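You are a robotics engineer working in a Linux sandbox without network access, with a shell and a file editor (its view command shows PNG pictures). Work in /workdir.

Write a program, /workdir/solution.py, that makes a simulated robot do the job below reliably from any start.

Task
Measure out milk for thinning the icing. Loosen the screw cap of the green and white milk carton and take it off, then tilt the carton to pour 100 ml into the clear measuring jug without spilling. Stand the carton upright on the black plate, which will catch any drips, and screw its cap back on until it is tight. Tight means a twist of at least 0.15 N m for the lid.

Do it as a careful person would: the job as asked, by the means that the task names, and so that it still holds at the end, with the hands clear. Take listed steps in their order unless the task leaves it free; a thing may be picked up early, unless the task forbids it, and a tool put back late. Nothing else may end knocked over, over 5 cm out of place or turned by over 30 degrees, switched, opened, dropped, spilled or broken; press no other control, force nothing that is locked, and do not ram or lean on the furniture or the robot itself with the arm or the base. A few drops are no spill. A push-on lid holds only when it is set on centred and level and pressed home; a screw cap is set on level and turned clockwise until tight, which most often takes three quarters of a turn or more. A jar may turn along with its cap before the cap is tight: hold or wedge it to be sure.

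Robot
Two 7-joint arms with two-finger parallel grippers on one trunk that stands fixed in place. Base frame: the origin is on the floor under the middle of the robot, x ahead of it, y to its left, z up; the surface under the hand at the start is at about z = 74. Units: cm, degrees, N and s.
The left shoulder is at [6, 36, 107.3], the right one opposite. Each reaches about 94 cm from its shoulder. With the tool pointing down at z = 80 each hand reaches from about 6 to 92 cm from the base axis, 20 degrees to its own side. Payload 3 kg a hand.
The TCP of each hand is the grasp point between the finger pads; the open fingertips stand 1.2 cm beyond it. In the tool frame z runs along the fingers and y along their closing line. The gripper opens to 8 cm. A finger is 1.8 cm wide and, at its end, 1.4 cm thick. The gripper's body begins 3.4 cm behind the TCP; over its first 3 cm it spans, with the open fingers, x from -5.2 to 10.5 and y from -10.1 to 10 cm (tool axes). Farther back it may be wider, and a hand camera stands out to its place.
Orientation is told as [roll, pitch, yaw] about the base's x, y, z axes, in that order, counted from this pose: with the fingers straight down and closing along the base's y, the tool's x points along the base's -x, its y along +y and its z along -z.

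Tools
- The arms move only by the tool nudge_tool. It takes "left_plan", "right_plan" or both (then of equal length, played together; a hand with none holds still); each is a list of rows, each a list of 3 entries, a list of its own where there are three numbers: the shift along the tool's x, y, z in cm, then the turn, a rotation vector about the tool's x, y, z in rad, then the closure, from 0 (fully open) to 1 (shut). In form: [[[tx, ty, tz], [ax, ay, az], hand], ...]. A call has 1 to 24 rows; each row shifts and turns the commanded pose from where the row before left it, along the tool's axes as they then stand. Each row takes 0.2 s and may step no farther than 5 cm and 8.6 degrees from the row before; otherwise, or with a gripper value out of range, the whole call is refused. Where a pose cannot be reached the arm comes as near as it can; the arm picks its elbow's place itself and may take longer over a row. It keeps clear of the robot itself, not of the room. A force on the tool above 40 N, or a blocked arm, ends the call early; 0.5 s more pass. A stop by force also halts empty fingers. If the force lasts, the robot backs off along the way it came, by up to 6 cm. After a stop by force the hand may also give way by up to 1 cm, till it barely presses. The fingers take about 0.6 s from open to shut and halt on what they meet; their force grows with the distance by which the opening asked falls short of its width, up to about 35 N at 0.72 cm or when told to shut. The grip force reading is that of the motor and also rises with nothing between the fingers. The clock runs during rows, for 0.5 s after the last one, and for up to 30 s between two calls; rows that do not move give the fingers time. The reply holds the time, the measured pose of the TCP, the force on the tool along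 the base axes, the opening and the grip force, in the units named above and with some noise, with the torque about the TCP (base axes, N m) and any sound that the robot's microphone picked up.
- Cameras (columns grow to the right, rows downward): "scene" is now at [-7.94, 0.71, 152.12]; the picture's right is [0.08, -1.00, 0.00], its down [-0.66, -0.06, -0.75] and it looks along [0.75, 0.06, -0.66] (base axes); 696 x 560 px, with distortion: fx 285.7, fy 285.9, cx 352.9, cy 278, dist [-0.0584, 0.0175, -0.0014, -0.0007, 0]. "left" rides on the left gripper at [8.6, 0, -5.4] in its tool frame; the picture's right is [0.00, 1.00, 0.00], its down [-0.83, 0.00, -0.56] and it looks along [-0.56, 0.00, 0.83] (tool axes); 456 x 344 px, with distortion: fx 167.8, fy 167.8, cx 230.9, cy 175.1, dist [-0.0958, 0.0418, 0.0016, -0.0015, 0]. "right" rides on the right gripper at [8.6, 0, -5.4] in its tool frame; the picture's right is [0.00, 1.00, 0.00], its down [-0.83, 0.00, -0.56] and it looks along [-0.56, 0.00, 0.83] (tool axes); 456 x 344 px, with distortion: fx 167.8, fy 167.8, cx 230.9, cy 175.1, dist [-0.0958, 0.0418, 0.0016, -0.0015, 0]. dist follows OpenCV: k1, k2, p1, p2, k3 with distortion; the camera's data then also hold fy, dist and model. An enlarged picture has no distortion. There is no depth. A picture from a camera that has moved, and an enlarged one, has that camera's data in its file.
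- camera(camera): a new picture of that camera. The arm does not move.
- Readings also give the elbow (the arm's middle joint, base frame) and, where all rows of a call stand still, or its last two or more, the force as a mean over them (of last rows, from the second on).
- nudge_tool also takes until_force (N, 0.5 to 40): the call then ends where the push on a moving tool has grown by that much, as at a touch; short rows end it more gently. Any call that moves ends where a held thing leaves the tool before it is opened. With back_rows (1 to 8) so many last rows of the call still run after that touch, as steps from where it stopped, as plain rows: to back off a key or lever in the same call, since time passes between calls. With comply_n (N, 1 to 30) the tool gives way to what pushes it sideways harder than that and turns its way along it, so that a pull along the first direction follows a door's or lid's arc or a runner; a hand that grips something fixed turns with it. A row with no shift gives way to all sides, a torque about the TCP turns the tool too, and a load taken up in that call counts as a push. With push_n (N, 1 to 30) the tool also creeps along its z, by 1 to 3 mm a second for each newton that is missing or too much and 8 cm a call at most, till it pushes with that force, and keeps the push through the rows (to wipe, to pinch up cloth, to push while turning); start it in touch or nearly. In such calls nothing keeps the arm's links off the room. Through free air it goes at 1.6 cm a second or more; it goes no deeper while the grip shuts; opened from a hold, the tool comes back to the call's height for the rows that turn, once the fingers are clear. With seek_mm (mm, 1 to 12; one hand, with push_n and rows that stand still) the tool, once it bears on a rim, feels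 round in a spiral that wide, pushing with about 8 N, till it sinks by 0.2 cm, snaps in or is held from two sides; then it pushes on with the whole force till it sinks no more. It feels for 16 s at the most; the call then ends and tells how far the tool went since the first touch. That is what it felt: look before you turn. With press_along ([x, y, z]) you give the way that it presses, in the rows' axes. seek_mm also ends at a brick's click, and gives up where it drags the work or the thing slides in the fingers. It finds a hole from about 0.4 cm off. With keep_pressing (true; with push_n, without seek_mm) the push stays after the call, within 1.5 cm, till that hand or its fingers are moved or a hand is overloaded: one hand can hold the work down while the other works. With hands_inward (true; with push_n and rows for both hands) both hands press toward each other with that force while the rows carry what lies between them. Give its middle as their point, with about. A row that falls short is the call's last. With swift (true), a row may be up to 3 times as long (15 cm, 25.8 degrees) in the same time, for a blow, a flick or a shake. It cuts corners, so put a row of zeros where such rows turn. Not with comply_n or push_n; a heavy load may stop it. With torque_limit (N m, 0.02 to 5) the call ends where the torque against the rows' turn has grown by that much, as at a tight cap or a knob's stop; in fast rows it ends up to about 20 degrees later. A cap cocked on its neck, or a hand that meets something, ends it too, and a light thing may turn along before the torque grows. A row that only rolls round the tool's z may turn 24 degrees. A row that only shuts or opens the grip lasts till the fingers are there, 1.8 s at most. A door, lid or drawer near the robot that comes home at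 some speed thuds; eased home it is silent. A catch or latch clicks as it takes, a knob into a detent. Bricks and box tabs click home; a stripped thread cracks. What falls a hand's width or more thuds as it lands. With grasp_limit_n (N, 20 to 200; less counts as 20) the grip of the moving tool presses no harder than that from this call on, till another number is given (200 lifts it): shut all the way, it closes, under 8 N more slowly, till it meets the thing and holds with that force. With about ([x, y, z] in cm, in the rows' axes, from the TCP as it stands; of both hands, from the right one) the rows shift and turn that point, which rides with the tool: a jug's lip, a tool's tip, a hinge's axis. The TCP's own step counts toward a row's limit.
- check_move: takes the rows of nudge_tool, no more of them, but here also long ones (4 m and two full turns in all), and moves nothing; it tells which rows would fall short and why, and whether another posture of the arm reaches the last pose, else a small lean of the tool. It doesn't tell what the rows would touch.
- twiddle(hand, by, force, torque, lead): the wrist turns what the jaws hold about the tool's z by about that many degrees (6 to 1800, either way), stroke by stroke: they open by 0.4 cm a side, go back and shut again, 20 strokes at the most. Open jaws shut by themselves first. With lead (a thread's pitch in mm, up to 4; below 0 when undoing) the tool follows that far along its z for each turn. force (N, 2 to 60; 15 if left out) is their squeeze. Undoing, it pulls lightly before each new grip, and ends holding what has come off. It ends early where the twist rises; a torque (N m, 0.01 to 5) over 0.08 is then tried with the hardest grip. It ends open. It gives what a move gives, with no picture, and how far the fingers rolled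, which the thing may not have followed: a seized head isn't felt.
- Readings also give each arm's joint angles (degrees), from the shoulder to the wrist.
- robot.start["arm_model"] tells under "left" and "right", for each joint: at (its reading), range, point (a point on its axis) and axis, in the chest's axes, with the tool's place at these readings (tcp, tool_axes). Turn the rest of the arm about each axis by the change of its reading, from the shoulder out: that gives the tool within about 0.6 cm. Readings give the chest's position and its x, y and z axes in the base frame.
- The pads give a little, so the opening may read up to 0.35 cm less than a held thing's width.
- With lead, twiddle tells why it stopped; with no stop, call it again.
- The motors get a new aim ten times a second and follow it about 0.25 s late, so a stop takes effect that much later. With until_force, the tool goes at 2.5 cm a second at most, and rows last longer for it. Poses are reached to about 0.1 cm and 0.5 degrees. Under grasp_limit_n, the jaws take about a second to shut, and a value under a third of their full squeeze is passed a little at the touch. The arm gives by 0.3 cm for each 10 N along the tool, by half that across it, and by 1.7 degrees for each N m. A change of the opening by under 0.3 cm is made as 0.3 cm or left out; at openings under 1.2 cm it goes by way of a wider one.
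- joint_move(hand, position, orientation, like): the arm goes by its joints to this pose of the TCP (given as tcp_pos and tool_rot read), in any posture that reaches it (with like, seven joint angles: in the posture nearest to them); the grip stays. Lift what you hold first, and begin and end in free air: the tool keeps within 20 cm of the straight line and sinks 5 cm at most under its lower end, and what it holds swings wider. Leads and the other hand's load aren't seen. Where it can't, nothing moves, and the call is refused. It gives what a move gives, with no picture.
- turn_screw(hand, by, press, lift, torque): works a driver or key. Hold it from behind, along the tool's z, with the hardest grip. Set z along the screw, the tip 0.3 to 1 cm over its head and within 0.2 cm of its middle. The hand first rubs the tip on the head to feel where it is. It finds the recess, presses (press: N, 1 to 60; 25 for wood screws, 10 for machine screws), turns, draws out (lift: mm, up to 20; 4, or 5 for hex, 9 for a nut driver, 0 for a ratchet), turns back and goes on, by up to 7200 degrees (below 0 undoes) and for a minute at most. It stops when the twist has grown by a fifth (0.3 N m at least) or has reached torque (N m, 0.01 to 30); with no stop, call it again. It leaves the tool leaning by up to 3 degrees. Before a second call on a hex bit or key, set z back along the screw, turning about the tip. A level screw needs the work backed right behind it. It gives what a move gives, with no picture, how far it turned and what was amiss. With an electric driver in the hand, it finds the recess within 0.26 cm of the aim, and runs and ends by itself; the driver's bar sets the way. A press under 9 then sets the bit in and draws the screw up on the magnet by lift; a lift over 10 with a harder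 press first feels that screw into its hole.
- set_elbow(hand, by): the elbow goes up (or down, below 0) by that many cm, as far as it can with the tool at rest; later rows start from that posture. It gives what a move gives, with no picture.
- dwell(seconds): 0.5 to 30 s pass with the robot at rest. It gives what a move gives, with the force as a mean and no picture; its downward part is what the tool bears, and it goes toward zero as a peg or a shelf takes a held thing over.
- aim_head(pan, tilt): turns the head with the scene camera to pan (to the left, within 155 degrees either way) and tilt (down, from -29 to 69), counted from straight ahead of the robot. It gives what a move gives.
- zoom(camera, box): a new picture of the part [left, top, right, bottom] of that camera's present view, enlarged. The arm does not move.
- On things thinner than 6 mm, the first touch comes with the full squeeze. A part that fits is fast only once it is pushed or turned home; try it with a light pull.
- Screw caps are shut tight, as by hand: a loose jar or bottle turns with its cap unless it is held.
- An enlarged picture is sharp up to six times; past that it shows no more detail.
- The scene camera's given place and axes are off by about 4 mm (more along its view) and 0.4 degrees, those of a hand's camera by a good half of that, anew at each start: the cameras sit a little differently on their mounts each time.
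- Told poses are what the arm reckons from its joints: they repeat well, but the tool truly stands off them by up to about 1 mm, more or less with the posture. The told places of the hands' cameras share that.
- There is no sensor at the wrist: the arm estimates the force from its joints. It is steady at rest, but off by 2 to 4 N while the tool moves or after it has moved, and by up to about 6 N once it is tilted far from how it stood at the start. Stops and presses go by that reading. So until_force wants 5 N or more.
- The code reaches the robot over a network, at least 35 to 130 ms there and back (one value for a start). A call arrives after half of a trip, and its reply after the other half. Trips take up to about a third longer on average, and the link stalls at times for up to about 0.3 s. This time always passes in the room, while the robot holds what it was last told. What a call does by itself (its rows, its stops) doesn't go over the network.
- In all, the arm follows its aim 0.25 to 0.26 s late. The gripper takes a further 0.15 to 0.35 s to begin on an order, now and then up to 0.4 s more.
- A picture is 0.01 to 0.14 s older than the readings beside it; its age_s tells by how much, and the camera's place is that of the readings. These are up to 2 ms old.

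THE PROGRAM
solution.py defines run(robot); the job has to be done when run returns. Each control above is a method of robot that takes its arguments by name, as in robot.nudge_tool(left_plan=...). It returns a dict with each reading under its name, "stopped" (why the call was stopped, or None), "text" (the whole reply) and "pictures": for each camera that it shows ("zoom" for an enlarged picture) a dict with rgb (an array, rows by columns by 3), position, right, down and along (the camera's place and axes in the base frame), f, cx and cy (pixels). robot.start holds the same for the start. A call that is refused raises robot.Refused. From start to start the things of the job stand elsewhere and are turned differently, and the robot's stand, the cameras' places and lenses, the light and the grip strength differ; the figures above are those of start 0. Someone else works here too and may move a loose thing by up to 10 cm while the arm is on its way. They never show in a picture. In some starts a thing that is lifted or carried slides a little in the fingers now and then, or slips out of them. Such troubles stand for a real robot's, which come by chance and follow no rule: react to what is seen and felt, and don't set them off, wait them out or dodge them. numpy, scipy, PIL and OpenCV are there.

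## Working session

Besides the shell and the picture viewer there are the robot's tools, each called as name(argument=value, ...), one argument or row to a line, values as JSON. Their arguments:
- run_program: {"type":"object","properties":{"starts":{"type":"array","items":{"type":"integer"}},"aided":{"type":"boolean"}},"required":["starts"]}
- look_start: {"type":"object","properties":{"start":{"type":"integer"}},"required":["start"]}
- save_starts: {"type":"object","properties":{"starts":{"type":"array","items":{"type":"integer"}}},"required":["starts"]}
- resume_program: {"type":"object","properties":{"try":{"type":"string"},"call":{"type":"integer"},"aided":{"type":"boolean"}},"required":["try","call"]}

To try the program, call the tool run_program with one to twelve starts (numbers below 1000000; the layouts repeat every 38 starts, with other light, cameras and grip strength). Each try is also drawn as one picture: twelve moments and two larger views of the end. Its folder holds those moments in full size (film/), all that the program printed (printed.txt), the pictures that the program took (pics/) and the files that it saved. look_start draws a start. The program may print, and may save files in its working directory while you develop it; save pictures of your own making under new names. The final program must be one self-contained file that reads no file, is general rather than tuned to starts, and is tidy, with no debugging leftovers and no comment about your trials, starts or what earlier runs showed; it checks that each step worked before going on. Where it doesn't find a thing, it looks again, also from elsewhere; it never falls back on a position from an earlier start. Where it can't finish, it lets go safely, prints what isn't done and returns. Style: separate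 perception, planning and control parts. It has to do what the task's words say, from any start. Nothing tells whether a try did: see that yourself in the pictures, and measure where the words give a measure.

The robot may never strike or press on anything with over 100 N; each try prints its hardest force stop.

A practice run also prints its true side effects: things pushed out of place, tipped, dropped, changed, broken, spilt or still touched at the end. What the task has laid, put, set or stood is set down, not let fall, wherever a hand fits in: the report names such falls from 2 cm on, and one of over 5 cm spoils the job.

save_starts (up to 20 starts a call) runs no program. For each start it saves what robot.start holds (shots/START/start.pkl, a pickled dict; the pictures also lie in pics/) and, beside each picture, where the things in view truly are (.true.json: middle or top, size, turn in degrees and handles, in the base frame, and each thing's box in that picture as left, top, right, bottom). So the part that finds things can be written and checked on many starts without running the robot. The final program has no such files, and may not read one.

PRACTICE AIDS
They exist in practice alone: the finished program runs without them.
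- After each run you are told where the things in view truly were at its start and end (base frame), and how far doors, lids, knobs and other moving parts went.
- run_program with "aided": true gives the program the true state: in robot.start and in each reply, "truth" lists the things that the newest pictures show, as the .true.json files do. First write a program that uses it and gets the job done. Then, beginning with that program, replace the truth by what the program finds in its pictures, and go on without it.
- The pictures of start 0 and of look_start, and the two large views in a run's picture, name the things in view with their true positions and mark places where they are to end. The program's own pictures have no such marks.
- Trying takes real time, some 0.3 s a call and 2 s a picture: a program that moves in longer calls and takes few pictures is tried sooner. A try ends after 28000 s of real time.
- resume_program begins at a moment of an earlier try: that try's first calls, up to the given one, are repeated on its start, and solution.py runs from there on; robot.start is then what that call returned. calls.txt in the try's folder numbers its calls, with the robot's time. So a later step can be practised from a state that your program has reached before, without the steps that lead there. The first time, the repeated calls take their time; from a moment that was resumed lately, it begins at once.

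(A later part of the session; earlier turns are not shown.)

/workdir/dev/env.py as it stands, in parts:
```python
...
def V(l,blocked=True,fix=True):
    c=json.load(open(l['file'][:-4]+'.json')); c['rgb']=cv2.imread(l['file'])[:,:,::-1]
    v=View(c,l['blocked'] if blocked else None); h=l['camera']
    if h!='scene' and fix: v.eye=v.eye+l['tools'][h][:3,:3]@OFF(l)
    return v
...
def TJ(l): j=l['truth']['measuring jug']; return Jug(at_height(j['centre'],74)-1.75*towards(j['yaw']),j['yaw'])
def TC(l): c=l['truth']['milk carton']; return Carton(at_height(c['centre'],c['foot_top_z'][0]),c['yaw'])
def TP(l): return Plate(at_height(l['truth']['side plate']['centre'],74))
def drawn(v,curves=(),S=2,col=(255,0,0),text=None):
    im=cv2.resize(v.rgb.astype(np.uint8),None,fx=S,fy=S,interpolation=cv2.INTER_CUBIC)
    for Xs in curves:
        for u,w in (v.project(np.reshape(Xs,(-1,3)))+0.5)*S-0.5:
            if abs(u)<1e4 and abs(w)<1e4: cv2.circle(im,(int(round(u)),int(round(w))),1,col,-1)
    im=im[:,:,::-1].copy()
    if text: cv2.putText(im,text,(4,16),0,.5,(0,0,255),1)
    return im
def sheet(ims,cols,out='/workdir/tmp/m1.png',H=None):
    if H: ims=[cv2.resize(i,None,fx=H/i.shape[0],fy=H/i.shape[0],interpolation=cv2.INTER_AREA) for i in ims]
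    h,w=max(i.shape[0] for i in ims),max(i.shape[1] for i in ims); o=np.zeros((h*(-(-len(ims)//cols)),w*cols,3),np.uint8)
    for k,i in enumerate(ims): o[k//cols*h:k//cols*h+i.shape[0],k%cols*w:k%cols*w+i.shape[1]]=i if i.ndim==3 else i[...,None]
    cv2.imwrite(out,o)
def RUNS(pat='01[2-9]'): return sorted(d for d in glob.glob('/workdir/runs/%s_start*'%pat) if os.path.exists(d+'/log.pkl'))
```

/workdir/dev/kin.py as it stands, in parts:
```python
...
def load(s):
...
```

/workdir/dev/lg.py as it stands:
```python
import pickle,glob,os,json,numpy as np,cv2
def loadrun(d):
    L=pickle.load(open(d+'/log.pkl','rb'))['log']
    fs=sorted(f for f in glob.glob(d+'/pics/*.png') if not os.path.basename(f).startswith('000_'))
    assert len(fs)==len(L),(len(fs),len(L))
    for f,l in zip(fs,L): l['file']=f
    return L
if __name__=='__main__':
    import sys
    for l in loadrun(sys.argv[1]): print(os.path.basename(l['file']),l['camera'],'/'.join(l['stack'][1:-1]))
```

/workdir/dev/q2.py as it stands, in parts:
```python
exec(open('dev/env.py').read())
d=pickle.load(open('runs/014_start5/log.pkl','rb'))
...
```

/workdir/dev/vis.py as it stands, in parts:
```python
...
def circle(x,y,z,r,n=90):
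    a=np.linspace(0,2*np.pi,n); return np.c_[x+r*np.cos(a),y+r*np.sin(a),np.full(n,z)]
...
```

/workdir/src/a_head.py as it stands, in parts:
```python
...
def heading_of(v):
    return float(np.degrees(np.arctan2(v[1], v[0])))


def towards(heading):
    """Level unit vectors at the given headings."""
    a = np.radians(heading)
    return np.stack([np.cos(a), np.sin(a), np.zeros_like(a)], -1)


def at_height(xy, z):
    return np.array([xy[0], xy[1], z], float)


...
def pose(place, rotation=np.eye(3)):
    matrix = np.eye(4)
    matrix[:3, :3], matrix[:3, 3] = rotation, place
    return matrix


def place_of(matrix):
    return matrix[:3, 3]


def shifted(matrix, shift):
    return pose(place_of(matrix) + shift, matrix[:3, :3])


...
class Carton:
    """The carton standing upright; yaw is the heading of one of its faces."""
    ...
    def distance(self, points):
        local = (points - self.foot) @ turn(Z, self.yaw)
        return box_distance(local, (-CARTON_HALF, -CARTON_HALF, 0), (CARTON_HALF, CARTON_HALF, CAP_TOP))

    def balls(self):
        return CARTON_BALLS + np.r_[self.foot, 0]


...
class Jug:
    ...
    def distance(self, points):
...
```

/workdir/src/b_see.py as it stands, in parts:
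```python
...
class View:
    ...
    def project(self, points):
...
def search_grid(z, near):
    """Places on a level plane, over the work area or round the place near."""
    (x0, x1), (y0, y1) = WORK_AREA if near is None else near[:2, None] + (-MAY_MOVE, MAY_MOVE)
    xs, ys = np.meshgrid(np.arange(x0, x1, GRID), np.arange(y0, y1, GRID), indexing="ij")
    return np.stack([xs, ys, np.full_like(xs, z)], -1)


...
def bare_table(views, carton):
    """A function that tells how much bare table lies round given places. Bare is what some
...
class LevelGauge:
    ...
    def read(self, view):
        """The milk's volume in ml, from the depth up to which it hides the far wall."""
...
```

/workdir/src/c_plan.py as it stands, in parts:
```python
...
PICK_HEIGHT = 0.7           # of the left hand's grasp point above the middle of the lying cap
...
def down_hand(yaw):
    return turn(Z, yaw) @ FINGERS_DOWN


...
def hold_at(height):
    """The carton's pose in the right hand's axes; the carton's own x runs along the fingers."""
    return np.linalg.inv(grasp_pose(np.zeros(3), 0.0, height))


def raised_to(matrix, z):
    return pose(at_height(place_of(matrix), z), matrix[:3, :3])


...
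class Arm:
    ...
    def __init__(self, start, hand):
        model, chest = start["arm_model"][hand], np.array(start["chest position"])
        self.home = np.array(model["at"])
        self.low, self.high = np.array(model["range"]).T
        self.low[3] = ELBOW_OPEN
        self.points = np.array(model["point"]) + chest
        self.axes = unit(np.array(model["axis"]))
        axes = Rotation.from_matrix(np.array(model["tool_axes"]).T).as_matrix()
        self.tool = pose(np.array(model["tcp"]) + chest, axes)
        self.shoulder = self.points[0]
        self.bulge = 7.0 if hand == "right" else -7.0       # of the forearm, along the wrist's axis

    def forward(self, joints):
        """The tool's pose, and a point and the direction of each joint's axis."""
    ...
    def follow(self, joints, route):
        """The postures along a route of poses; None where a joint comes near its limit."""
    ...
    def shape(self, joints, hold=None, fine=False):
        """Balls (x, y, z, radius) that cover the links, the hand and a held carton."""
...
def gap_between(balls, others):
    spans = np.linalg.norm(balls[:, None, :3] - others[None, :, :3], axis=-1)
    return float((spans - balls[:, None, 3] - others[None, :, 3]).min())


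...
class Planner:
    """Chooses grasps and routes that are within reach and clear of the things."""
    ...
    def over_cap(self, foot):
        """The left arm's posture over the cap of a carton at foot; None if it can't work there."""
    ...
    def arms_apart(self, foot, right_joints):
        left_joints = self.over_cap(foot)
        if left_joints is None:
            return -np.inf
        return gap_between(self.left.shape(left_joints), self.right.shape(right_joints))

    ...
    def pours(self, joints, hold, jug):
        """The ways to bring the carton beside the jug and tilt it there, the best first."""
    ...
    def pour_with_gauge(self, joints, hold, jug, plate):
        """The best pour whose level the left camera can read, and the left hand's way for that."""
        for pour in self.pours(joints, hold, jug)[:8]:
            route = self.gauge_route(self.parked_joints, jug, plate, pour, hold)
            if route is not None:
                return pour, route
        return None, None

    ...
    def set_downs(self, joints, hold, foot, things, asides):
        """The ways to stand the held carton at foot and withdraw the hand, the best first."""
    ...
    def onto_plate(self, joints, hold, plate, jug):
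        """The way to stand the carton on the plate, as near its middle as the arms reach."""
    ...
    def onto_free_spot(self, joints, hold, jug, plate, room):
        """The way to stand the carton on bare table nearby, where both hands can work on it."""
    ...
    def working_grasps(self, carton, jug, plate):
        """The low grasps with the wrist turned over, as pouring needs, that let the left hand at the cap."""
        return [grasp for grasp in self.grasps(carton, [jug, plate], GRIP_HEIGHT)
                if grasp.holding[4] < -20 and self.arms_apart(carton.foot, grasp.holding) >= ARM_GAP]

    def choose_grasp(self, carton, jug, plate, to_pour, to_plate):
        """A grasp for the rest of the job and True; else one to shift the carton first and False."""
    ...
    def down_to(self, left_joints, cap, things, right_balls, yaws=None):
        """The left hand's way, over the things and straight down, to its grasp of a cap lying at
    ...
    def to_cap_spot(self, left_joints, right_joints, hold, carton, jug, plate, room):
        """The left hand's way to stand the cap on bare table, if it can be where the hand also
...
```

run_program(
  starts=[38,39,40,41,42,44,45,46,48,49,50,51],
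  aided=true,
)

```text
start 38: the program ran to its end; ended at 8 s after 11 calls; force stops 0; side effects: none; picture: runs/015_start38/film.png
truly, at the start (base frame, cm): milk carton middle [56.0, -3.6, 85.6], turned 13.0 degrees; measuring jug middle [60.8, -22.4, 81.2], turned -93.0 degrees; side plate middle [57.7, 18.1, 75.0], turned -179.0 degrees; lid middle [56.0, -3.6, 97.1], turned 13.0 degrees; teaspoon middle [58.0, 33.5, 74.7], turned -180.0 degrees
truly, at the end (base frame, cm): milk carton middle [56.0, -3.6, 85.6], turned 13.0 degrees; measuring jug middle [60.8, -22.4, 81.2], turned -93.0 degrees; side plate middle [57.7, 18.1, 75.0], turned -179.0 degrees; lid middle [56.0, -3.6, 97.1], turned 13.0 degrees
2.0) Plate(foot=array([57.29, 18.09, 74.  ])) TRUE milk [56.0, -3.6] y13 t0 z[74.0, 97.3]; meas [60.8, -22.4] y-93 t0 z[74.0, 88.5]; side [57.7, 18.1] y-179 t0 z[74.0, 76.0]
Not done: take the cap off, pour 100 ml, stand the carton on the plate, screw the cap on tight (survey only)
......................................................................................................................................................................................................................................................................................................................................................................................................................................................................................................................................................................................................................................................................................................................................................................................................................................................................................................................................................................................................................................................................................................................................................................................................................................................................................................................................................................................................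..............................................................................................................................................................................................................................................................................................................................................................................................................................................................................................................................................................................................................................................................................................................................................................................
END ['take the cap off', 'pour 100 ml', 'stand the carton on the plate', 'screw the cap on tight'] 0 ml at 45.0 6.1

start 39: the program ran to its end; ended at 8 s after 11 calls; force stops 0; side effects: none; picture: runs/015_start39/film.png
truly, at the start (base frame, cm): milk carton middle [52.7, -22.9, 85.6], turned 0.0 degrees; measuring jug middle [64.1, -35.2, 81.2], turned 93.0 degrees; side plate middle [59.4, 13.7, 75.0], turned 6.0 degrees; lid middle [52.7, -22.9, 97.1], turned 0.0 degrees
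truly, at the end (base frame, cm): milk carton middle [52.7, -22.9, 85.6], turned 0.0 degrees; measuring jug middle [64.1, -35.2, 81.2], turned 93.0 degrees; side plate middle [59.4, 13.7, 75.0], turned 6.0 degrees; lid middle [52.7, -22.9, 97.1], turned 0.0 degrees
le=92.0) Plate(foot=array([59.44, 13.41, 74.  ])) TRUE milk [52.7, -22.9] y0 t0 z[74.0, 97.3]; meas [64.1, -35.2] y93 t0 z[74.0, 88.5]; side [59.4, 13.7] y6 t0 z[74.0, 76.0]
Not done: take the cap off, pour 100 ml, stand the carton on the plate, screw the cap on tight (survey only)
.........................................................................................................................................................................................................................................................................................................................................................................................................................................................................................................................................................................................................................................................................................................................................................................................................................................................................................................................................................................................................................................................................................................................................................................................................................................................................................................................................................................................................................................................................................................................................................................................................................................................................................................................................................................................................................................................................................................................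...........................................................................................................................................................................................................................................................
END ['take the cap off', 'pour 100 ml', 'stand the carton on the plate', 'screw the cap on tight'] 0 ml at 45.0 6.0

start 40: the program ran to its end; ended at 8 s after 11 calls; force stops 0; side effects: none; picture: runs/015_start40/film.png
truly, at the start (base frame, cm): milk carton middle [56.6, -0.8, 85.6], turned -2.0 degrees; measuring jug middle [65.5, -17.1, 81.2], turned 83.0 degrees; side plate middle [60.9, 15.9, 75.0], turned -178.0 degrees; lid middle [56.6, -0.8, 97.1], turned -2.0 degrees; teaspoon middle [63.0, 33.5, 74.7], turned -180.0 degrees; teaspoon middle [61.2, 37.1, 74.7], turned 178.0 degrees
truly, at the end (base frame, cm): milk carton middle [56.6, -0.8, 85.6], turned -2.0 degrees; measuring jug middle [65.5, -17.1, 81.2], turned 83.0 degrees; side plate middle [60.9, 15.9, 75.0], turned -178.0 degrees; lid middle [56.6, -0.8, 97.1], turned -2.0 degrees
86.0) Plate(foot=array([60.63, 16.02, 74.  ])) TRUE milk [56.6, -0.8] y-2 t0 z[74.0, 97.3]; meas [65.5, -17.1] y83 t0 z[74.0, 88.5]; side [60.9, 15.9] y-178 t0 z[74.0, 76.0]
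Not done: take the cap off, pour 100 ml, stand the carton on the plate, screw the cap on tight (survey only)
....................................................................................................................................................................................................................................................................................................................................................................................................................................................................................................................................................................................................................................................................................................................................................................................................................................................................................................................................................................................................................................................................................................................................................................................................................................................................................................................................................................................................................................................................................................................................................................................................................................................................................................................................................................................................................................................................................................................................................................................................................................................................................................................................................................................
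END ['take the cap off', 'pour 100 ml', 'stand the carton on the plate', 'screw the cap on tight'] 0 ml at 45.0 5.9

start 41: the program ran to its end; ended at 8 s after 11 calls; force stops 0; side effects: none; picture: runs/015_start41/film.png
truly, at the start (base frame, cm): milk carton middle [68.1, -20.6, 85.6], turned 178.0 degrees; measuring jug middle [59.0, -36.3, 81.2], turned -4.0 degrees; side plate middle [58.0, 12.6, 75.0], turned -11.0 degrees; lid middle [68.1, -20.6, 97.1], turned 178.0 degrees
truly, at the end (base frame, cm): milk carton middle [68.1, -20.6, 85.6], turned 178.0 degrees; measuring jug middle [59.0, -36.3, 81.2], turned -4.0 degrees; side plate middle [58.0, 12.6, 75.0], turned -11.0 degrees; lid middle [68.1, -20.6, 97.1], turned 178.0 degrees
4.0) Plate(foot=array([57.75, 12.62, 74.  ])) TRUE milk [68.1, -20.6] y178 t0 z[74.0, 97.3]; meas [59.0, -36.3] y-4 t0 z[74.0, 88.5]; side [58.0, 12.6] y-11 t0 z[74.0, 76.0]
Not done: take the cap off, pour 100 ml, stand the carton on the plate, screw the cap on tight (survey only)
.................................................................................................................................................................................................................................................................................................................................................................................................................................................................................................................................................................................................................................................................................................................................................................................................................................................................................................................................................................................................................................................................................................................................................................................................................................................................................................................................................................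...................................................................................................................................................................................................................................................................................................................................................................................................................................................................................................................................................................................................................................................................................................................................................................................................................
END ['take the cap off', 'pour 100 ml', 'stand the carton on the plate', 'screw the cap on tight'] 0 ml at 45.0 6.0

start 42: the program ran to its end; ended at 8 s after 11 calls; force stops 0; side effects: none; picture: runs/015_start42/film.png
truly, at the start (base frame, cm): milk carton middle [61.5, -15.3, 85.6], turned -151.0 degrees; measuring jug middle [64.0, -46.3, 81.2], turned -161.0 degrees; side plate middle [66.2, 8.3, 75.0], turned -53.0 degrees; lid middle [61.5, -15.3, 97.1], turned -151.0 degrees
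truly, at the end (base frame, cm): milk carton middle [61.5, -15.3, 85.6], turned -151.0 degrees; measuring jug middle [64.0, -46.3, 81.2], turned -161.0 degrees; side plate middle [66.2, 8.3, 75.0], turned -53.0 degrees; lid middle [61.5, -15.3, 97.1], turned -151.0 degrees
0) Plate(foot=array([65.79,  8.39, 74.  ])) TRUE milk [61.5, -15.3] y-151 t0 z[74.0, 97.3]; meas [64.0, -46.3] y-161 t0 z[74.0, 88.5]; side [66.2, 8.3] y-53 t0 z[74.0, 76.0]
Not done: take the cap off, pour 100 ml, stand the carton on the plate, screw the cap on tight (survey only)
................................................................................................................................................................................................................................................................................................................................................................................................................................................................................................................................................................................................................................................................................................................................................................................................................................................................................................................................................................................................................................................................................................................................................................................................................................................................................................................................................................................................................................................................................................................................................................................................................................................................................................................................................................................................................................................................................................................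....................................................................................................................................................................................................................................................................
END ['take the cap off', 'pour 100 ml', 'stand the carton on the plate', 'screw the cap on tight'] 0 ml at 45.0 5.8

start 44: the program ran to its end; ended at 7 s after 11 calls; force stops 0; side effects: none; picture: runs/015_start44/film.png
truly, at the start (base frame, cm): milk carton middle [56.1, -10.5, 85.6], turned -66.0 degrees; measuring jug middle [62.5, -32.8, 81.2], turned 27.0 degrees; side plate middle [60.2, 14.7, 75.0], turned -93.0 degrees; lid middle [56.1, -10.5, 97.1], turned -66.0 degrees
truly, at the end (base frame, cm): milk carton middle [56.1, -10.5, 85.6], turned -66.0 degrees; measuring jug middle [62.5, -32.8, 81.2], turned 27.0 degrees; side plate middle [60.2, 14.7, 75.0], turned -93.0 degrees; lid middle [56.1, -10.5, 97.1], turned -66.0 degrees
6.0) Plate(foot=array([60.08, 14.8 , 74.  ])) TRUE milk [56.1, -10.5] y-66 t0 z[74.0, 97.3]; meas [62.5, -32.8] y27 t0 z[74.0, 88.5]; side [60.2, 14.7] y-93 t0 z[74.0, 76.0]
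Not done: take the cap off, pour 100 ml, stand the carton on the plate, screw the cap on tight (survey only)
....................................................................................................................................................................................................................................................................................................................................................................................................................................................................................................................................................................................................................................................................................................................................................................................................................................................................................................................................................................................................................................................................................................................................................................................................................................................................................................................................................................................................................................................................................................................................................................................................................................................................................................................................................................................................................................................................................................................................................................................................................................................................................................................................................................................
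END ['take the cap off', 'pour 100 ml', 'stand the carton on the plate', 'screw the cap on tight'] 0 ml at 45.0 5.7

start 45: the program ran to its end; ended at 10 s after 13 calls; force stops 0; side effects: none; picture: runs/015_start45/film.png
truly, at the start (base frame, cm): milk carton middle [64.9, -1.9, 85.6], turned 73.0 degrees; measuring jug middle [53.6, -35.7, 81.2], turned 172.0 degrees; side plate middle [64.0, 19.0, 75.0], turned 90.0 degrees; lid middle [64.9, -1.9, 97.1], turned 73.0 degrees; teaspoon middle [58.0, 33.5, 74.7], turned -180.0 degrees; teaspoon middle [56.2, 37.1, 74.7], turned 178.0 degrees; teaspoon middle [58.4, 40.7, 74.7], turned 176.0 degrees; baking case of rainbow sprinkles middle [82.4, -24.7, 75.5], turned 90.0 degrees
truly, at the end (base frame, cm): milk carton middle [64.9, -1.9, 85.6], turned 73.0 degrees; measuring jug middle [53.6, -35.7, 81.2], turned 172.0 degrees; side plate middle [64.0, 19.0, 75.0], turned 90.0 degrees; lid middle [64.9, -1.9, 97.1], turned 73.0 degrees
172.0) Plate(foot=array([63.8 , 19.08, 74.  ])) TRUE milk [64.9, -1.9] y73 t0 z[74.0, 97.3]; meas [53.6, -35.7] y172 t0 z[74.0, 88.5]; side [64.0, 19.0] y90 t0 z[74.0, 76.0]
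Not done: take the cap off, pour 100 ml, stand the carton on the plate, screw the cap on tight (survey only)
....................................................................................................................................................................................................................................................................................................................................................................................................................................................................................................................................................................................................................................................................................................................................................................................................................................................................................................................................................................................................................................................................................................................................................................................................................................................................................................................................................................................................................................................................................................................................................................................................................................................................................................................................................................................................................................................................................................................................................................................................................................................................................................................................................................................
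END ['take the cap off', 'pour 100 ml', 'stand the carton on the plate', 'screw the cap on tight'] 0 ml at 45.0 7.8

start 46: the program ran to its end; ended at 8 s after 11 calls; force stops 0; side effects: none; picture: runs/015_start46/film.png
truly, at the start (base frame, cm): milk carton middle [63.9, -13.9, 85.6], turned -137.0 degrees; measuring jug middle [69.3, -29.8, 81.2], turned -85.0 degrees; side plate middle [54.7, 9.5, 75.0], turned -109.0 degrees; lid middle [63.9, -13.9, 97.1], turned -137.0 degrees
truly, at the end (base frame, cm): milk carton middle [63.9, -13.9, 85.6], turned -137.0 degrees; measuring jug middle [69.3, -29.8, 81.2], turned -85.0 degrees; side plate middle [54.7, 9.5, 75.0], turned -109.0 degrees; lid middle [63.9, -13.9, 97.1], turned -137.0 degrees
0) Plate(foot=array([54.52,  9.4 , 74.  ])) TRUE milk [63.9, -13.9] y-137 t0 z[74.0, 97.3]; meas [69.3, -29.8] y-85 t0 z[74.0, 88.5]; side [54.7, 9.5] y-109 t0 z[74.0, 76.0]
Not done: take the cap off, pour 100 ml, stand the carton on the plate, screw the cap on tight (survey only)
...........................................................................................................................................................................................................................................................................................................................................................................................................................................................................................................................................................................................................................................................................................................................................................................................................................................................................................................................................................................................................................................................................................................................................................................................................................................................................................................................................................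.........................................................................................................................................................................................................................................................................................................................................................................................................................................................................................................................................................................................................................................................................................................................................................................................................................
END ['take the cap off', 'pour 100 ml', 'stand the carton on the plate', 'screw the cap on tight'] 0 ml at 45.0 5.9

start 48: the program ran to its end; ended at 8 s after 11 calls; force stops 0; side effects: none; picture: runs/015_start48/film.png
truly, at the start (base frame, cm): milk carton middle [71.2, -15.4, 85.6], turned 122.0 degrees; measuring jug middle [55.7, -23.6, 81.2], turned -84.0 degrees; side plate middle [62.8, 18.1, 75.0], turned -165.0 degrees; lid middle [71.2, -15.4, 97.1], turned 122.0 degrees
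truly, at the end (base frame, cm): milk carton middle [71.2, -15.4, 85.6], turned 122.0 degrees; measuring jug middle [55.7, -23.6, 81.2], turned -84.0 degrees; side plate middle [62.8, 18.1, 75.0], turned -165.0 degrees; lid middle [71.2, -15.4, 97.1], turned 122.0 degrees
0) Plate(foot=array([62.81, 18.21, 74.  ])) TRUE milk [71.2, -15.4] y122 t0 z[74.0, 97.3]; meas [55.7, -23.6] y-84 t0 z[74.0, 88.5]; side [62.8, 18.1] y-165 t0 z[74.0, 76.0]
Not done: take the cap off, pour 100 ml, stand the carton on the plate, screw the cap on tight (survey only)
.................................................................................................................................................................................................................................................................................................................................................................................................................................................................................................................................................................................................................................................................................................................................................................................................................................................................................................................................................................................................................................................................................................................................................................................................................................................................................................................................................................................................................................................................................................................................................................................................................................................................................................................................................................................................................................................................................................................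...................................................................................................................................................................................................................................................................
END ['take the cap off', 'pour 100 ml', 'stand the carton on the plate', 'screw the cap on tight'] 0 ml at 45.0 5.7

start 49: the program ran to its end; ended at 8 s after 11 calls; force stops 0; side effects: none; picture: runs/015_start49/film.png
truly, at the start (base frame, cm): milk carton middle [73.4, -9.5, 85.6], turned 97.0 degrees; measuring jug middle [76.3, -30.7, 81.2], turned 97.0 degrees; side plate middle [63.2, 11.4, 75.0], turned 7.0 degrees; lid middle [73.4, -9.5, 97.1], turned 97.0 degrees
truly, at the end (base frame, cm): milk carton middle [73.4, -9.5, 85.6], turned 97.0 degrees; measuring jug middle [76.3, -30.7, 81.2], turned 97.0 degrees; side plate middle [63.2, 11.4, 75.0], turned 7.0 degrees; lid middle [73.4, -9.5, 97.1], turned 97.0 degrees
le=98.0) Plate(foot=array([62.91, 11.42, 74.  ])) TRUE milk [73.4, -9.5] y97 t0 z[74.0, 97.3]; meas [76.3, -30.7] y97 t0 z[74.0, 88.5]; side [63.2, 11.4] y7 t0 z[74.0, 76.0]
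Not done: take the cap off, pour 100 ml, stand the carton on the plate, screw the cap on tight (survey only)
....................................................................................................................................................................................................................................................................................................................................................................................................................................................................................................................................................................................................................................................................................................................................................................................................................................................................................................................................................................................................................................................................................................................................................................................................................................................................................................................................................................................................................................................................................................................................................................................................................................................................................................................................................................................................................................................................................................................................................................................................................................................................................................................................................................................
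END ['take the cap off', 'pour 100 ml', 'stand the carton on the plate', 'screw the cap on tight'] 0 ml at 45.0 5.9

start 50: the program ran to its end; ended at 8 s after 11 calls; force stops 0; side effects: none; picture: runs/015_start50/film.png
truly, at the start (base frame, cm): milk carton middle [60.5, -1.8, 85.6], turned -38.0 degrees; measuring jug middle [69.6, -33.4, 81.2], turned -112.0 degrees; side plate middle [76.5, 18.2, 75.0], turned -91.0 degrees; lid middle [60.5, -1.8, 97.1], turned -39.0 degrees; teaspoon middle [63.0, 33.5, 74.7], turned -180.0 degrees; teaspoon middle [61.2, 37.1, 74.7], turned 178.0 degrees
truly, at the end (base frame, cm): milk carton middle [60.5, -1.8, 85.6], turned -38.0 degrees; measuring jug middle [69.6, -33.4, 81.2], turned -112.0 degrees; side plate middle [76.5, 18.2, 75.0], turned -91.0 degrees; lid middle [60.5, -1.8, 97.1], turned -39.0 degrees
.0) Plate(foot=array([75.97, 18.44, 74.  ])) TRUE milk [60.5, -1.8] y-38 t0 z[74.0, 97.3]; meas [69.6, -33.4] y-112 t0 z[74.0, 88.5]; side [76.5, 18.2] y-91 t0 z[74.0, 76.0]
Not done: take the cap off, pour 100 ml, stand the carton on the plate, screw the cap on tight (survey only)
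....................................................................................................................................................................................................................................................................................................................................................................................................................................................................................................................................................................................................................................................................................................................................................................................................................................................................................................................................................................................................................................................................................................................................................................................................................................................................................................................................................................................................................................................................................................................................................................................................................................................................................................................................................................................................................................................................................................................................................................................................................................................................................................................................................................................
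END ['take the cap off', 'pour 100 ml', 'stand the carton on the plate', 'screw the cap on tight'] 0 ml at 45.0 5.9

start 51: the program ran to its end; ended at 7 s after 11 calls; force stops 0; side effects: none; picture: runs/015_start51/film.png
truly, at the start (base frame, cm): milk carton middle [53.3, 15.3, 85.6], turned 111.0 degrees; measuring jug middle [61.3, -30.6, 81.2], turned -158.0 degrees; side plate middle [69.0, 19.0, 75.0], turned 90.0 degrees; lid middle [53.3, 15.3, 97.1], turned 111.0 degrees
truly, at the end (base frame, cm): milk carton middle [53.3, 15.3, 85.6], turned 111.0 degrees; measuring jug middle [61.3, -30.6, 81.2], turned -158.0 degrees; side plate middle [69.0, 19.0, 75.0], turned 90.0 degrees; lid middle [53.3, 15.3, 97.1], turned 111.0 degrees
8.0) Plate(foot=array([68.34, 19.06, 74.  ])) TRUE milk [53.3, 15.3] y111 t0 z[74.0, 97.3]; meas [61.3, -30.6] y-158 t0 z[74.0, 88.5]; side [69.0, 19.0] y90 t0 z[74.0, 76.0]
Not done: take the cap off, pour 100 ml, stand the carton on the plate, screw the cap on tight (survey only)
...................................................................................................................................................................................................................................................................................................................................................................................................................................................................................................................................................................................................................................................................................................................................................................................................................................................................................................................................................................................................................................................................................................................................................................................................................................................................................................................................................................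.................................................................................................................................................................................................................................................................................................................................................................................................................................................................................................................................................................................................................................................................................................................................................................................................................
END ['take the cap off', 'pour 100 ml', 'stand the carton on the plate', 'screw the cap on tight'] 0 ml at 45.0 5.7
```

```bash
cd /workdir; grep -h ' survey Carton' runs/015_*/printed.txt | sed 's/foot=array//g; s/np.float64//g' | cut -c1-250; grep -h find_jug runs/015_*/printed.txt | cut -c1-100
cat > dev/q3.py <<'E'
exec(open('dev/env.py').read())
import sys
from multiprocessing import Pool
def one(d):
    D=pickle.load(open(d+'/log.pkl','rb')); P=Planner({'arm_model':D['arm_model'],'chest position':D['chest']})
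    L=loadrun(d); S=[l for l in L if 'survey' in l['stack']]
    views=[V(l) for l in S[1:4]]; l=S[1]
    for k in S:
        if all(n in k['truth'] for n in ('milk carton','measuring jug','side plate')): l=k;break
    c,j,p=TC(l),TJ(l),TP(l)
    for v in views: v.blocked=np.vstack([v.blocked,c.balls()])
    bare=bare_table(views,c); c0=c
    room=lambda s: np.min([bare(s),j.distance(s+8*Z),p.distance(s+Z)],axis=0)
    out=d[-11:]+' c%s p%s '%(c.foot[:2],p.foot[:2]); t=time.time()
    for n in range(3):
        g,final=P.choose_grasp(c,j,p,True,True)
        if g is None: return out+'NO GRASP',None
        if final: break
        hold=hold_at(g.height); w=P.onto_free_spot(g.holding,hold,j,p,room)
        if w is None: return out+'NO FREE SPOT',None
        c=Carton(at_height(place_of(w.route[-1]@hold),74),w.heading); out+='shift(h%d)%s '%(g.height,c.foot[:2])
    else: return out+'NEVER FINAL',None
    hold=hold_at(8.5); out+='t%.0f '%(time.time()-t); t=time.time()
    lj=P.over_cap(c.foot); lj=P.left.follow(lj,[shifted(P.left.forward(lj)[0],6*Z)])[-1]
    r=P.to_cap_spot(lj,g.holding,hold,c,j,p,room)
    if r is None: return out+'NO CAP SPOT',None
    spot=place_of(r[-1])-PICK_HEIGHT*Z; out+='cap%s room %.1f t%.0f '%(spot[:2],room(spot[None])[0],time.time()-t)
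    pour=P.pour_with_gauge(g.holding,hold,j,p)[0]
    later=P.onto_plate(pour.waiting,hold,p,j); stood=Carton(place_of(later.route[-1]@hold),later.heading)
    ok=P.down_to(P.parked_joints,spot,[stood,j],P.right.shape(later.postures[-1]))
    out+='later h%d %s'%(later.heading,'ok' if ok else 'BLOCKED')
    grid=search_grid(74,None).reshape(-1,3)
    im=drawn(views[0],[grid[room(grid)>3.5][::2]],S=1,col=(255,160,0))
    for q,col in ((spot,(0,0,255)),(c.foot,(255,0,0))): cv2.circle(im,tuple(int(x) for x in views[0].project(q)),6,col,2)
    cv2.putText(im,d[-7:],(4,140),0,.8,(0,0,255),2)
    return out,im[120:440]
if __name__=='__main__':
    R=RUNS(sys.argv[1]); ims=[]
    with Pool(2) as pl:
        for o,im in pl.imap(one,R): print(o,flush=True); ims+=[] if im is None else [im]
    sheet(ims[:15],3,H=230)
E
export OMP_NUM_THREADS=1 OPENBLAS_NUM_THREADS=1; time python3 dev/q3.py '01[35]'
```

```text
   6.1 survey Carton(([56.04, -3.68, 74.  ]), yaw=14.703555603685107) Jug(([ 60.87, -20.94,  74.  ]), handle=-92.0) Plate(([57.29, 18.09, 74.  ])) TRUE milk [56.0, -3.6] y13 t0 z[74.0, 97.3]; meas [60.8, -22.4] y-93 t0 z[74.0, 88.5]; side [57.7, 18.1
   6.0 survey Carton(([ 52.89, -23.  ,  74.  ]), yaw=0.7772667903944548) Jug(([ 64.37, -36.81,  74.  ]), handle=92.0) Plate(([59.44, 13.41, 74.  ])) TRUE milk [52.7, -22.9] y0 t0 z[74.0, 97.3]; meas [64.1, -35.2] y93 t0 z[74.0, 88.5]; side [59.4, 13.
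   5.9 survey Carton(([56.71, -1.11, 74.  ]), yaw=-0.344615483209326) Jug(([ 65.33, -18.9 ,  74.  ]), handle=86.0) Plate(([60.63, 16.02, 74.  ])) TRUE milk [56.6, -0.8] y-2 t0 z[74.0, 97.3]; meas [65.5, -17.1] y83 t0 z[74.0, 88.5]; side [60.9, 15.9] 
   6.0 survey Carton(([ 68.2 , -20.63,  74.  ]), yaw=0.5623268897185526) Jug(([ 57.34, -36.01,  74.  ]), handle=-4.0) Plate(([57.75, 12.62, 74.  ])) TRUE milk [68.1, -20.6] y178 t0 z[74.0, 97.3]; meas [59.0, -36.3] y-4 t0 z[74.0, 88.5]; side [58.0, 1
   5.8 survey Carton(([ 60.98, -15.12,  74.  ]), yaw=24.61349302356827) Jug(([ 65.06, -45.6 ,  74.  ]), handle=-162.0) Plate(([65.79,  8.39, 74.  ])) TRUE milk [61.5, -15.3] y-151 t0 z[74.0, 97.3]; meas [64.0, -46.3] y-161 t0 z[74.0, 88.5]; side [66.
   5.7 survey Carton(([ 56.28, -10.28,  74.  ]), yaw=24.40526806799318) Jug(([ 61.37, -33.37,  74.  ]), handle=26.0) Plate(([60.08, 14.8 , 74.  ])) TRUE milk [56.1, -10.5] y-66 t0 z[74.0, 97.3]; meas [62.5, -32.8] y27 t0 z[74.0, 88.5]; side [60.2, 14
   7.8 survey Carton(([64.98, -1.79, 74.  ]), yaw=71.0186702655651) Jug(([ 55.22, -35.81,  74.  ]), handle=172.0) Plate(([63.8 , 19.08, 74.  ])) TRUE milk [64.9, -1.9] y73 t0 z[74.0, 97.3]; meas [53.6, -35.7] y172 t0 z[74.0, 88.5]; side [64.0, 19.0] 
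   5.9 survey Carton(([ 63.82, -14.02,  74.  ]), yaw=43.27716144140393) Jug(([ 69.44, -28.25,  74.  ]), handle=-82.0) Plate(([54.52,  9.4 , 74.  ])) TRUE milk [63.9, -13.9] y-137 t0 z[74.0, 97.3]; meas [69.3, -29.8] y-85 t0 z[74.0, 88.5]; side [54.7,
   5.7 survey Carton(([ 71.42, -15.66,  74.  ]), yaw=33.58136035688602) Jug(([ 55.8 , -22.14,  74.  ]), handle=-84.0) Plate(([62.81, 18.21, 74.  ])) TRUE milk [71.2, -15.4] y122 t0 z[74.0, 97.3]; meas [55.7, -23.6] y-84 t0 z[74.0, 88.5]; side [62.8, 
   5.9 survey Carton(([73.35, -9.51, 74.  ]), yaw=7.878395238005161) Jug(([ 76.27, -32.15,  74.  ]), handle=98.0) Plate(([62.91, 11.42, 74.  ])) TRUE milk [73.4, -9.5] y97 t0 z[74.0, 97.3]; meas [76.3, -30.7] y97 t0 z[74.0, 88.5]; side [63.2, 11.4] y
   5.9 survey Carton(([60.4 , -1.82, 74.  ]), yaw=50.765355847650724) Jug(([ 70.13, -31.07,  74.  ]), handle=-114.0) Plate(([75.97, 18.44, 74.  ])) TRUE milk [60.5, -1.8] y-38 t0 z[74.0, 97.3]; meas [69.6, -33.4] y-112 t0 z[74.0, 88.5]; side [76.5, 1
   5.7 survey Carton(([53.35, 15.37, 74.  ]), yaw=17.962343659132365) Jug(([ 62.71, -30.2 ,  74.  ]), handle=-158.0) Plate(([68.34, 19.06, 74.  ])) TRUE milk [53.3, 15.3] y111 t0 z[74.0, 97.3]; meas [61.3, -30.6] y-158 t0 z[74.0, 88.5]; side [69.0, 1
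       . find_jug Jug(foot=array([ 61., -21.,  74.]), handle=0.0) [0.86 0.6 ]
       . find_jug Jug(foot=array([ 64., -37.,  74.]), handle=0.0) [0.69 0.41]
       . find_jug Jug(foot=array([ 65., -19.,  74.]), handle=0.0) [0.76 0.53]
       . find_jug Jug(foot=array([ 57., -36.,  74.]), handle=0.0) [0.83 0.61]
       . find_jug Jug(foot=array([ 65., -46.,  74.]), handle=0.0) [0.82 0.53]
       . find_jug Jug(foot=array([ 61., -34.,  74.]), handle=0.0) [0.81 0.51]
       . find_jug Jug(foot=array([ 55., -36.,  74.]), handle=0.0) [0.82 0.47]
       . find_jug Jug(foot=array([ 69., -28.,  74.]), handle=0.0) [0.72 0.4 ]
       . find_jug Jug(foot=array([ 56., -22.,  74.]), handle=0.0) [0.81 0.53]
       . find_jug Jug(foot=array([ 76., -32.,  74.]), handle=0.0) [0.78 0.45]
       . find_jug Jug(foot=array([ 71., -32.,  74.]), handle=0.0) [0.76 0.52]
       . find_jug Jug(foot=array([ 63., -30.,  74.]), handle=0.0) [0.75 0.36]
/013_start0 c[56.  -3.6] p[57.7 18.1] t1 cap[74. 25.] room 6.0 t2 later h2 BLOCKED
/013_start1 c[ 52.7 -22.9] p[59.4 13.7] shift(h8)[ 54.5 -16.5] t3 cap[69. -1.] room 5.4 t3 later h-1 BLOCKED
013_start10 c[ 71.2 -15.4] p[62.8 18.1] shift(h20)[62.  -7.5] NO FREE SPOT
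013_start15 c[ 69.8 -13.8] p[64.3  5.3] shift(h8)[ 60.5 -10.5] t2 cap[73. 21.] room 6.2 t1 later h-8 ok
013_start18 c[ 72.  -17.7] p[55.4 15.8] shift(h8)[62. -9.] t2 cap[70. 30.] room 5.5 t2 later h2 ok
/013_start2 c[56.6 -0.8] p[60.9 15.9] t2 cap[74. 32.] room 3.7 t2 later h0 ok
013_start20 c[62.6 -6.4] p[60.8 16.2] t2 cap[74. 32.] room 3.6 t2 later h0 ok
013_start29 c[62.8 -5.4] p[74. 19.] t2 cap[59. 14.] room 4.3 t2 later h10 BLOCKED
/013_start3 c[ 68.1 -20.6] p[58.  12.6] shift(h20)[ 59. -12.] t2 cap[74. 20.] room 6.1 t2 later h0 BLOCKED
013_start33 c[57.6 -5.9] p[80.4 19.7] t2 cap[66. 10.] room 6.0 t2 later h24 BLOCKED
/013_start7 c[64.9 -1.9] p[64. 19.] t1 NO CAP SPOT
/013_start9 c[60.  -0.3] p[73.6 20. ] t1 cap[57. 25.] room 6.6 t2 later h11 BLOCKED
015_start38 c[56.  -3.6] p[57.7 18.1] t1 cap[74. 24.] room 6.0 t2 later h2 BLOCKED
015_start39 c[ 52.7 -22.9] p[59.4 13.7] shift(h8)[ 54.5 -16.5] t3 cap[69. -4.] room 6.0 t3 later h-1 BLOCKED
015_start40 c[56.6 -0.8] p[60.9 15.9] t2 cap[74. 30.] room 4.9 t1 later h0 ok
015_start41 c[ 68.1 -20.6] p[58.  12.6] shift(h20)[ 59. -12.] t2 cap[69. 26.] room 5.0 t1 later h0 ok
015_start42 c[ 61.5 -15.3] p[66.2  8.3] t1 cap[76. 22.] room 5.8 t1 later h-7 ok
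015_start44 c[ 56.1 -10.5] p[60.2 14.7] t1 cap[77. 21.] room 6.2 t2 later h0 BLOCKED
015_start45 c[64.9 -1.9] p[64. 19.] t1 NO CAP SPOT
015_start46 c[ 63.9 -13.9] p[54.7  9.5] t1 cap[75. 19.] room 6.3 t2 later h-8 ok
015_start48 c[ 71.2 -15.4] p[62.8 18.1] shift(h20)[62.  -7.5] NO FREE SPOT
015_start49 c[73.4 -9.5] p[63.2 11.4] shift(h8)[65.  -4.5] t3 cap[72. 27.] room 6.0 t1 later h-4 ok
015_start50 c[60.5 -1.8] p[76.5 18.2] t1 cap[60. 24.] room 6.1 t2 later h21 BLOCKED
015_start51 c[53.3 15.3] p[69. 19.] t1 cap[68.  2.] room 6.5 t3 later h-2 BLOCKED
real	1m17.520s
user	2m28.660s
sys	0m0.491s
```

View /workdir/tmp/m1.png

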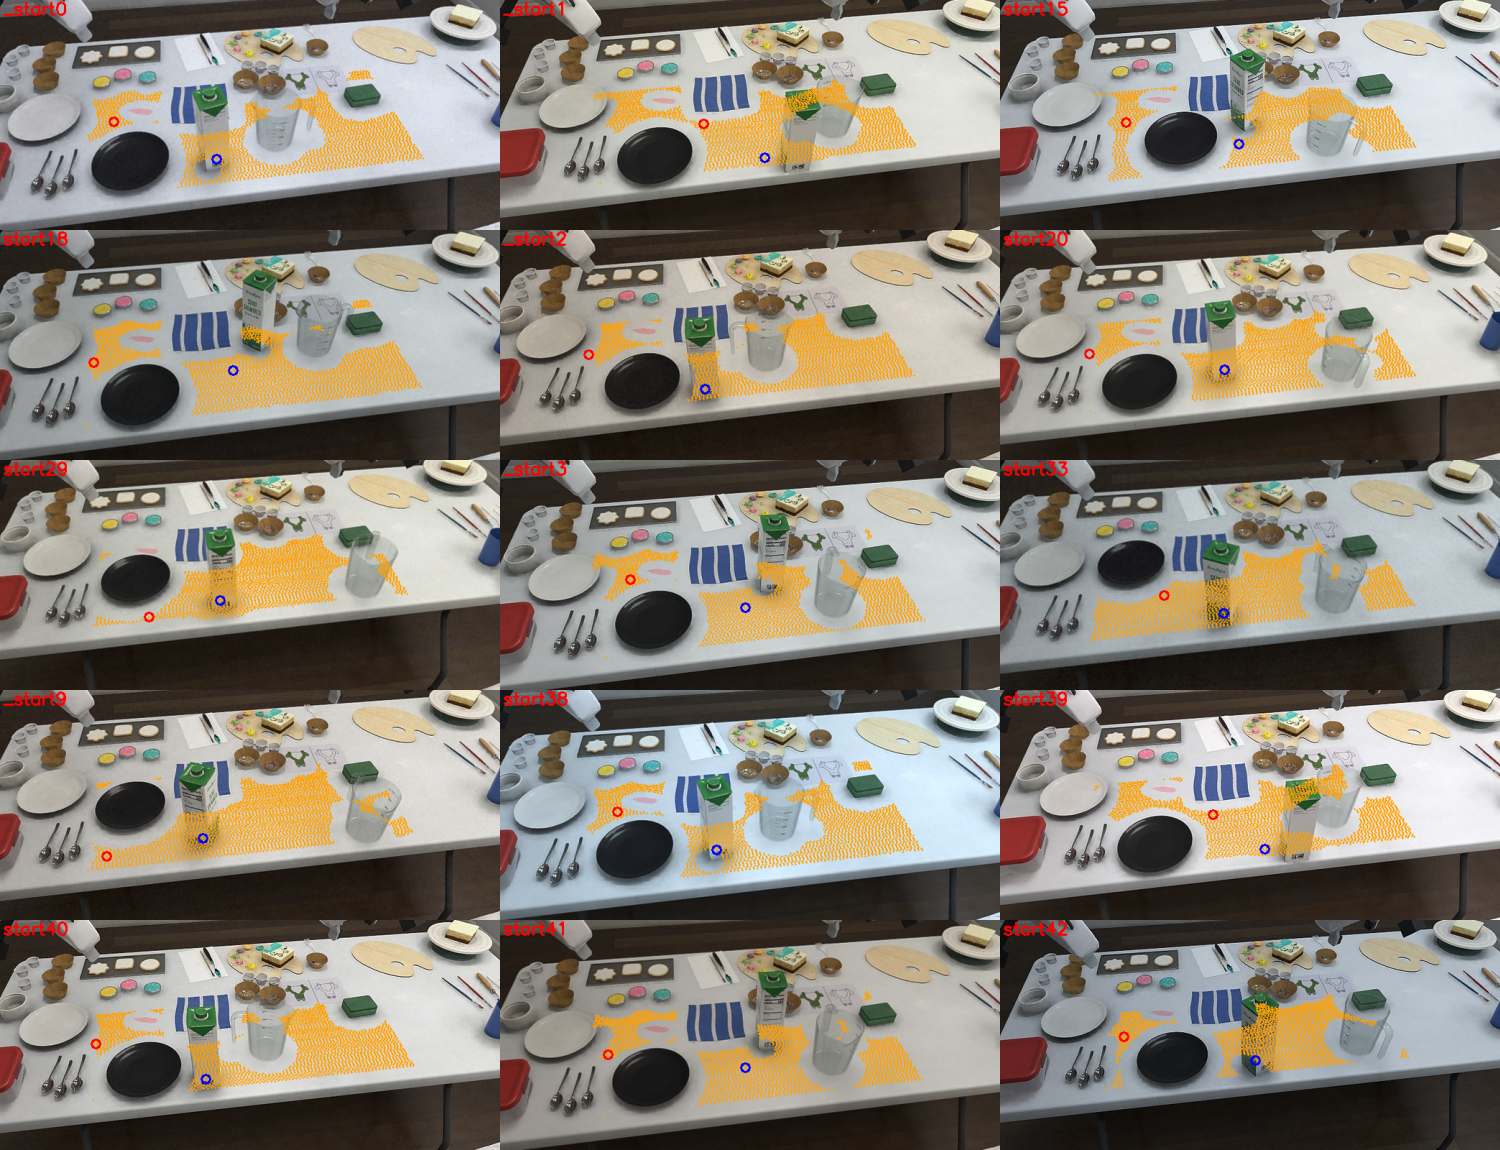

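```bash
cd /workdir; cat > dev/q4.py <<'E'
exec(open('dev/env.py').read())
def setup(d):
    D=pickle.load(open(d+'/log.pkl','rb')); P=Planner({'arm_model':D['arm_model'],'chest position':D['chest']})
    L=loadrun(d); S=[l for l in L if 'survey' in l['stack']]
    views=[V(l) for l in S[1:4]]
    for l in S:
        if all(n in l['truth'] for n in ('milk carton','measuring jug','side plate')): break
    c,j,p=TC(l),TJ(l),TP(l)
    for v in views: v.blocked=np.vstack([v.blocked,c.balls()])
    bare=bare_table(views,c)
    return P,c,j,p,lambda s: np.min([bare(s),j.distance(s+8*Z),p.distance(s+Z)],axis=0)
if __name__=='__main__':
    P,c,j,p,room=setup('runs/015_start45')
    g,f=P.choose_grasp(c,j,p,True,True); print(g, P.arms_apart(c.foot,g.holding), P.over_cap(c.foot))
    lj=P.over_cap(c.foot); lj=P.left.follow(lj,[shifted(P.left.forward(lj)[0],6*Z)])[-1]
    for s in ((75,30),(78,20),(76,8),(52,12)):
        s=np.r_[s,74.55]; goal=pose(s+0.7*Z,down_hand(0)); st=P.left.forward(lj)[0]
        ps=P.left.follow(lj,[raised_to(goal,st[2,3]),goal])
        print(s,room(s[None]),ps and np.array([gap_between(P.left.shape(q),P.right.shape(g.holding)) for q in ps]))
    P,c,j,p,room=setup('runs/015_start48')
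    g,f=P.choose_grasp(c,j,p,True,True); hold=hold_at(g.height); w=P.onto_free_spot(g.holding,hold,j,p,room)
    c=Carton(at_height(place_of(w.route[-1]@hold),74),w.heading); print(c,j)
    hold=hold_at(8.5)
    for g in P.working_grasps(c,j,p):
        ps=P.pours(g.holding,hold,j); print(g.heading,g.holding,len(ps),[(x.track.side,int(x.track.heading)) for x in ps])
        pour=P.pour_with_gauge(g.holding,hold,j,p)[0]; print(pour and pour.merit, pour and P.onto_plate(pour.waiting,hold,p,j) is not None)
    for off in (0,1.2,1.8,2.4,3):
        foot=p.foot+off*towards(heading_of(P.right.shoulder-p.foot))+0.6*Z
        print(off,[(int(w.heading),round(P.arms_apart(foot,w.postures[-1]),1)) for w in P.set_downs(g.holding,hold,foot,[j],np.r_[-100:-30:8, -28:-4:4])])
E
python3 dev/q4.py
```

```text
Grasp(heading=np.float64(-17.0), height=8.5, ready=array([  71.18,    6.01,  -19.35,  123.85, -102.33,   72.66,  -48.24]), holding=array([  61.23,   50.98,  -18.54,  105.39, -106.79,   67.94,  -18.83]), merit=5.333333333333333) 3.6143544891939436 [ 32.75  31.83   0.    87.32  -0.    60.84 -45.  ]
[75.   30.   74.55] [3.8] [ 6.08  7.91  9.8  11.75 13.74 15.69 17.7  19.65 21.67 22.99 22.59 21.58 19.26 17.23 15.55 14.3  13.55 11.56]
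[78.   20.   74.55] [0.] [ 6.08  7.74  9.44 11.19 12.91 14.48 16.14 17.85 19.15 18.85 17.81 15.48 13.13 11.17  9.73  8.96  7.36]
[76.    8.   74.55] [0.] [ 6.08  6.99  7.94  8.93  9.94 10.78 11.59 12.44 13.38 12.58 10.06  7.89  6.38  4.32  1.85  0.3   0.29]
[52.   12.   74.55] [3.5] [ 6.08  6.16  6.37  6.3   6.47  6.59  6.32  6.24  6.39  5.16  3.44  2.09  0.52 -0.77 -2.38 -5.38 -6.62]
Carton(foot=array([62. , -7.5, 74. ]), yaw=np.float64(-33.02701139779881)) Jug(foot=array([ 55.52, -21.86,  74.  ]), handle=-84.0)
-33.027011397798816 [ 78.83  56.85 -37.02 108.55 -78.91  61.64 -23.41] 0 []
None None
-33.027011397798816 [ 72.33  53.28 -29.59 108.43 -84.14  67.17 -22.68] 0 []
None None
-33.027011397798816 [ 88.95  64.73 -48.62 109.42 -68.36  51.79 -26.17] 0 []
None None
0 []
1.2 []
1.8 []
2.4 []
3 []
```

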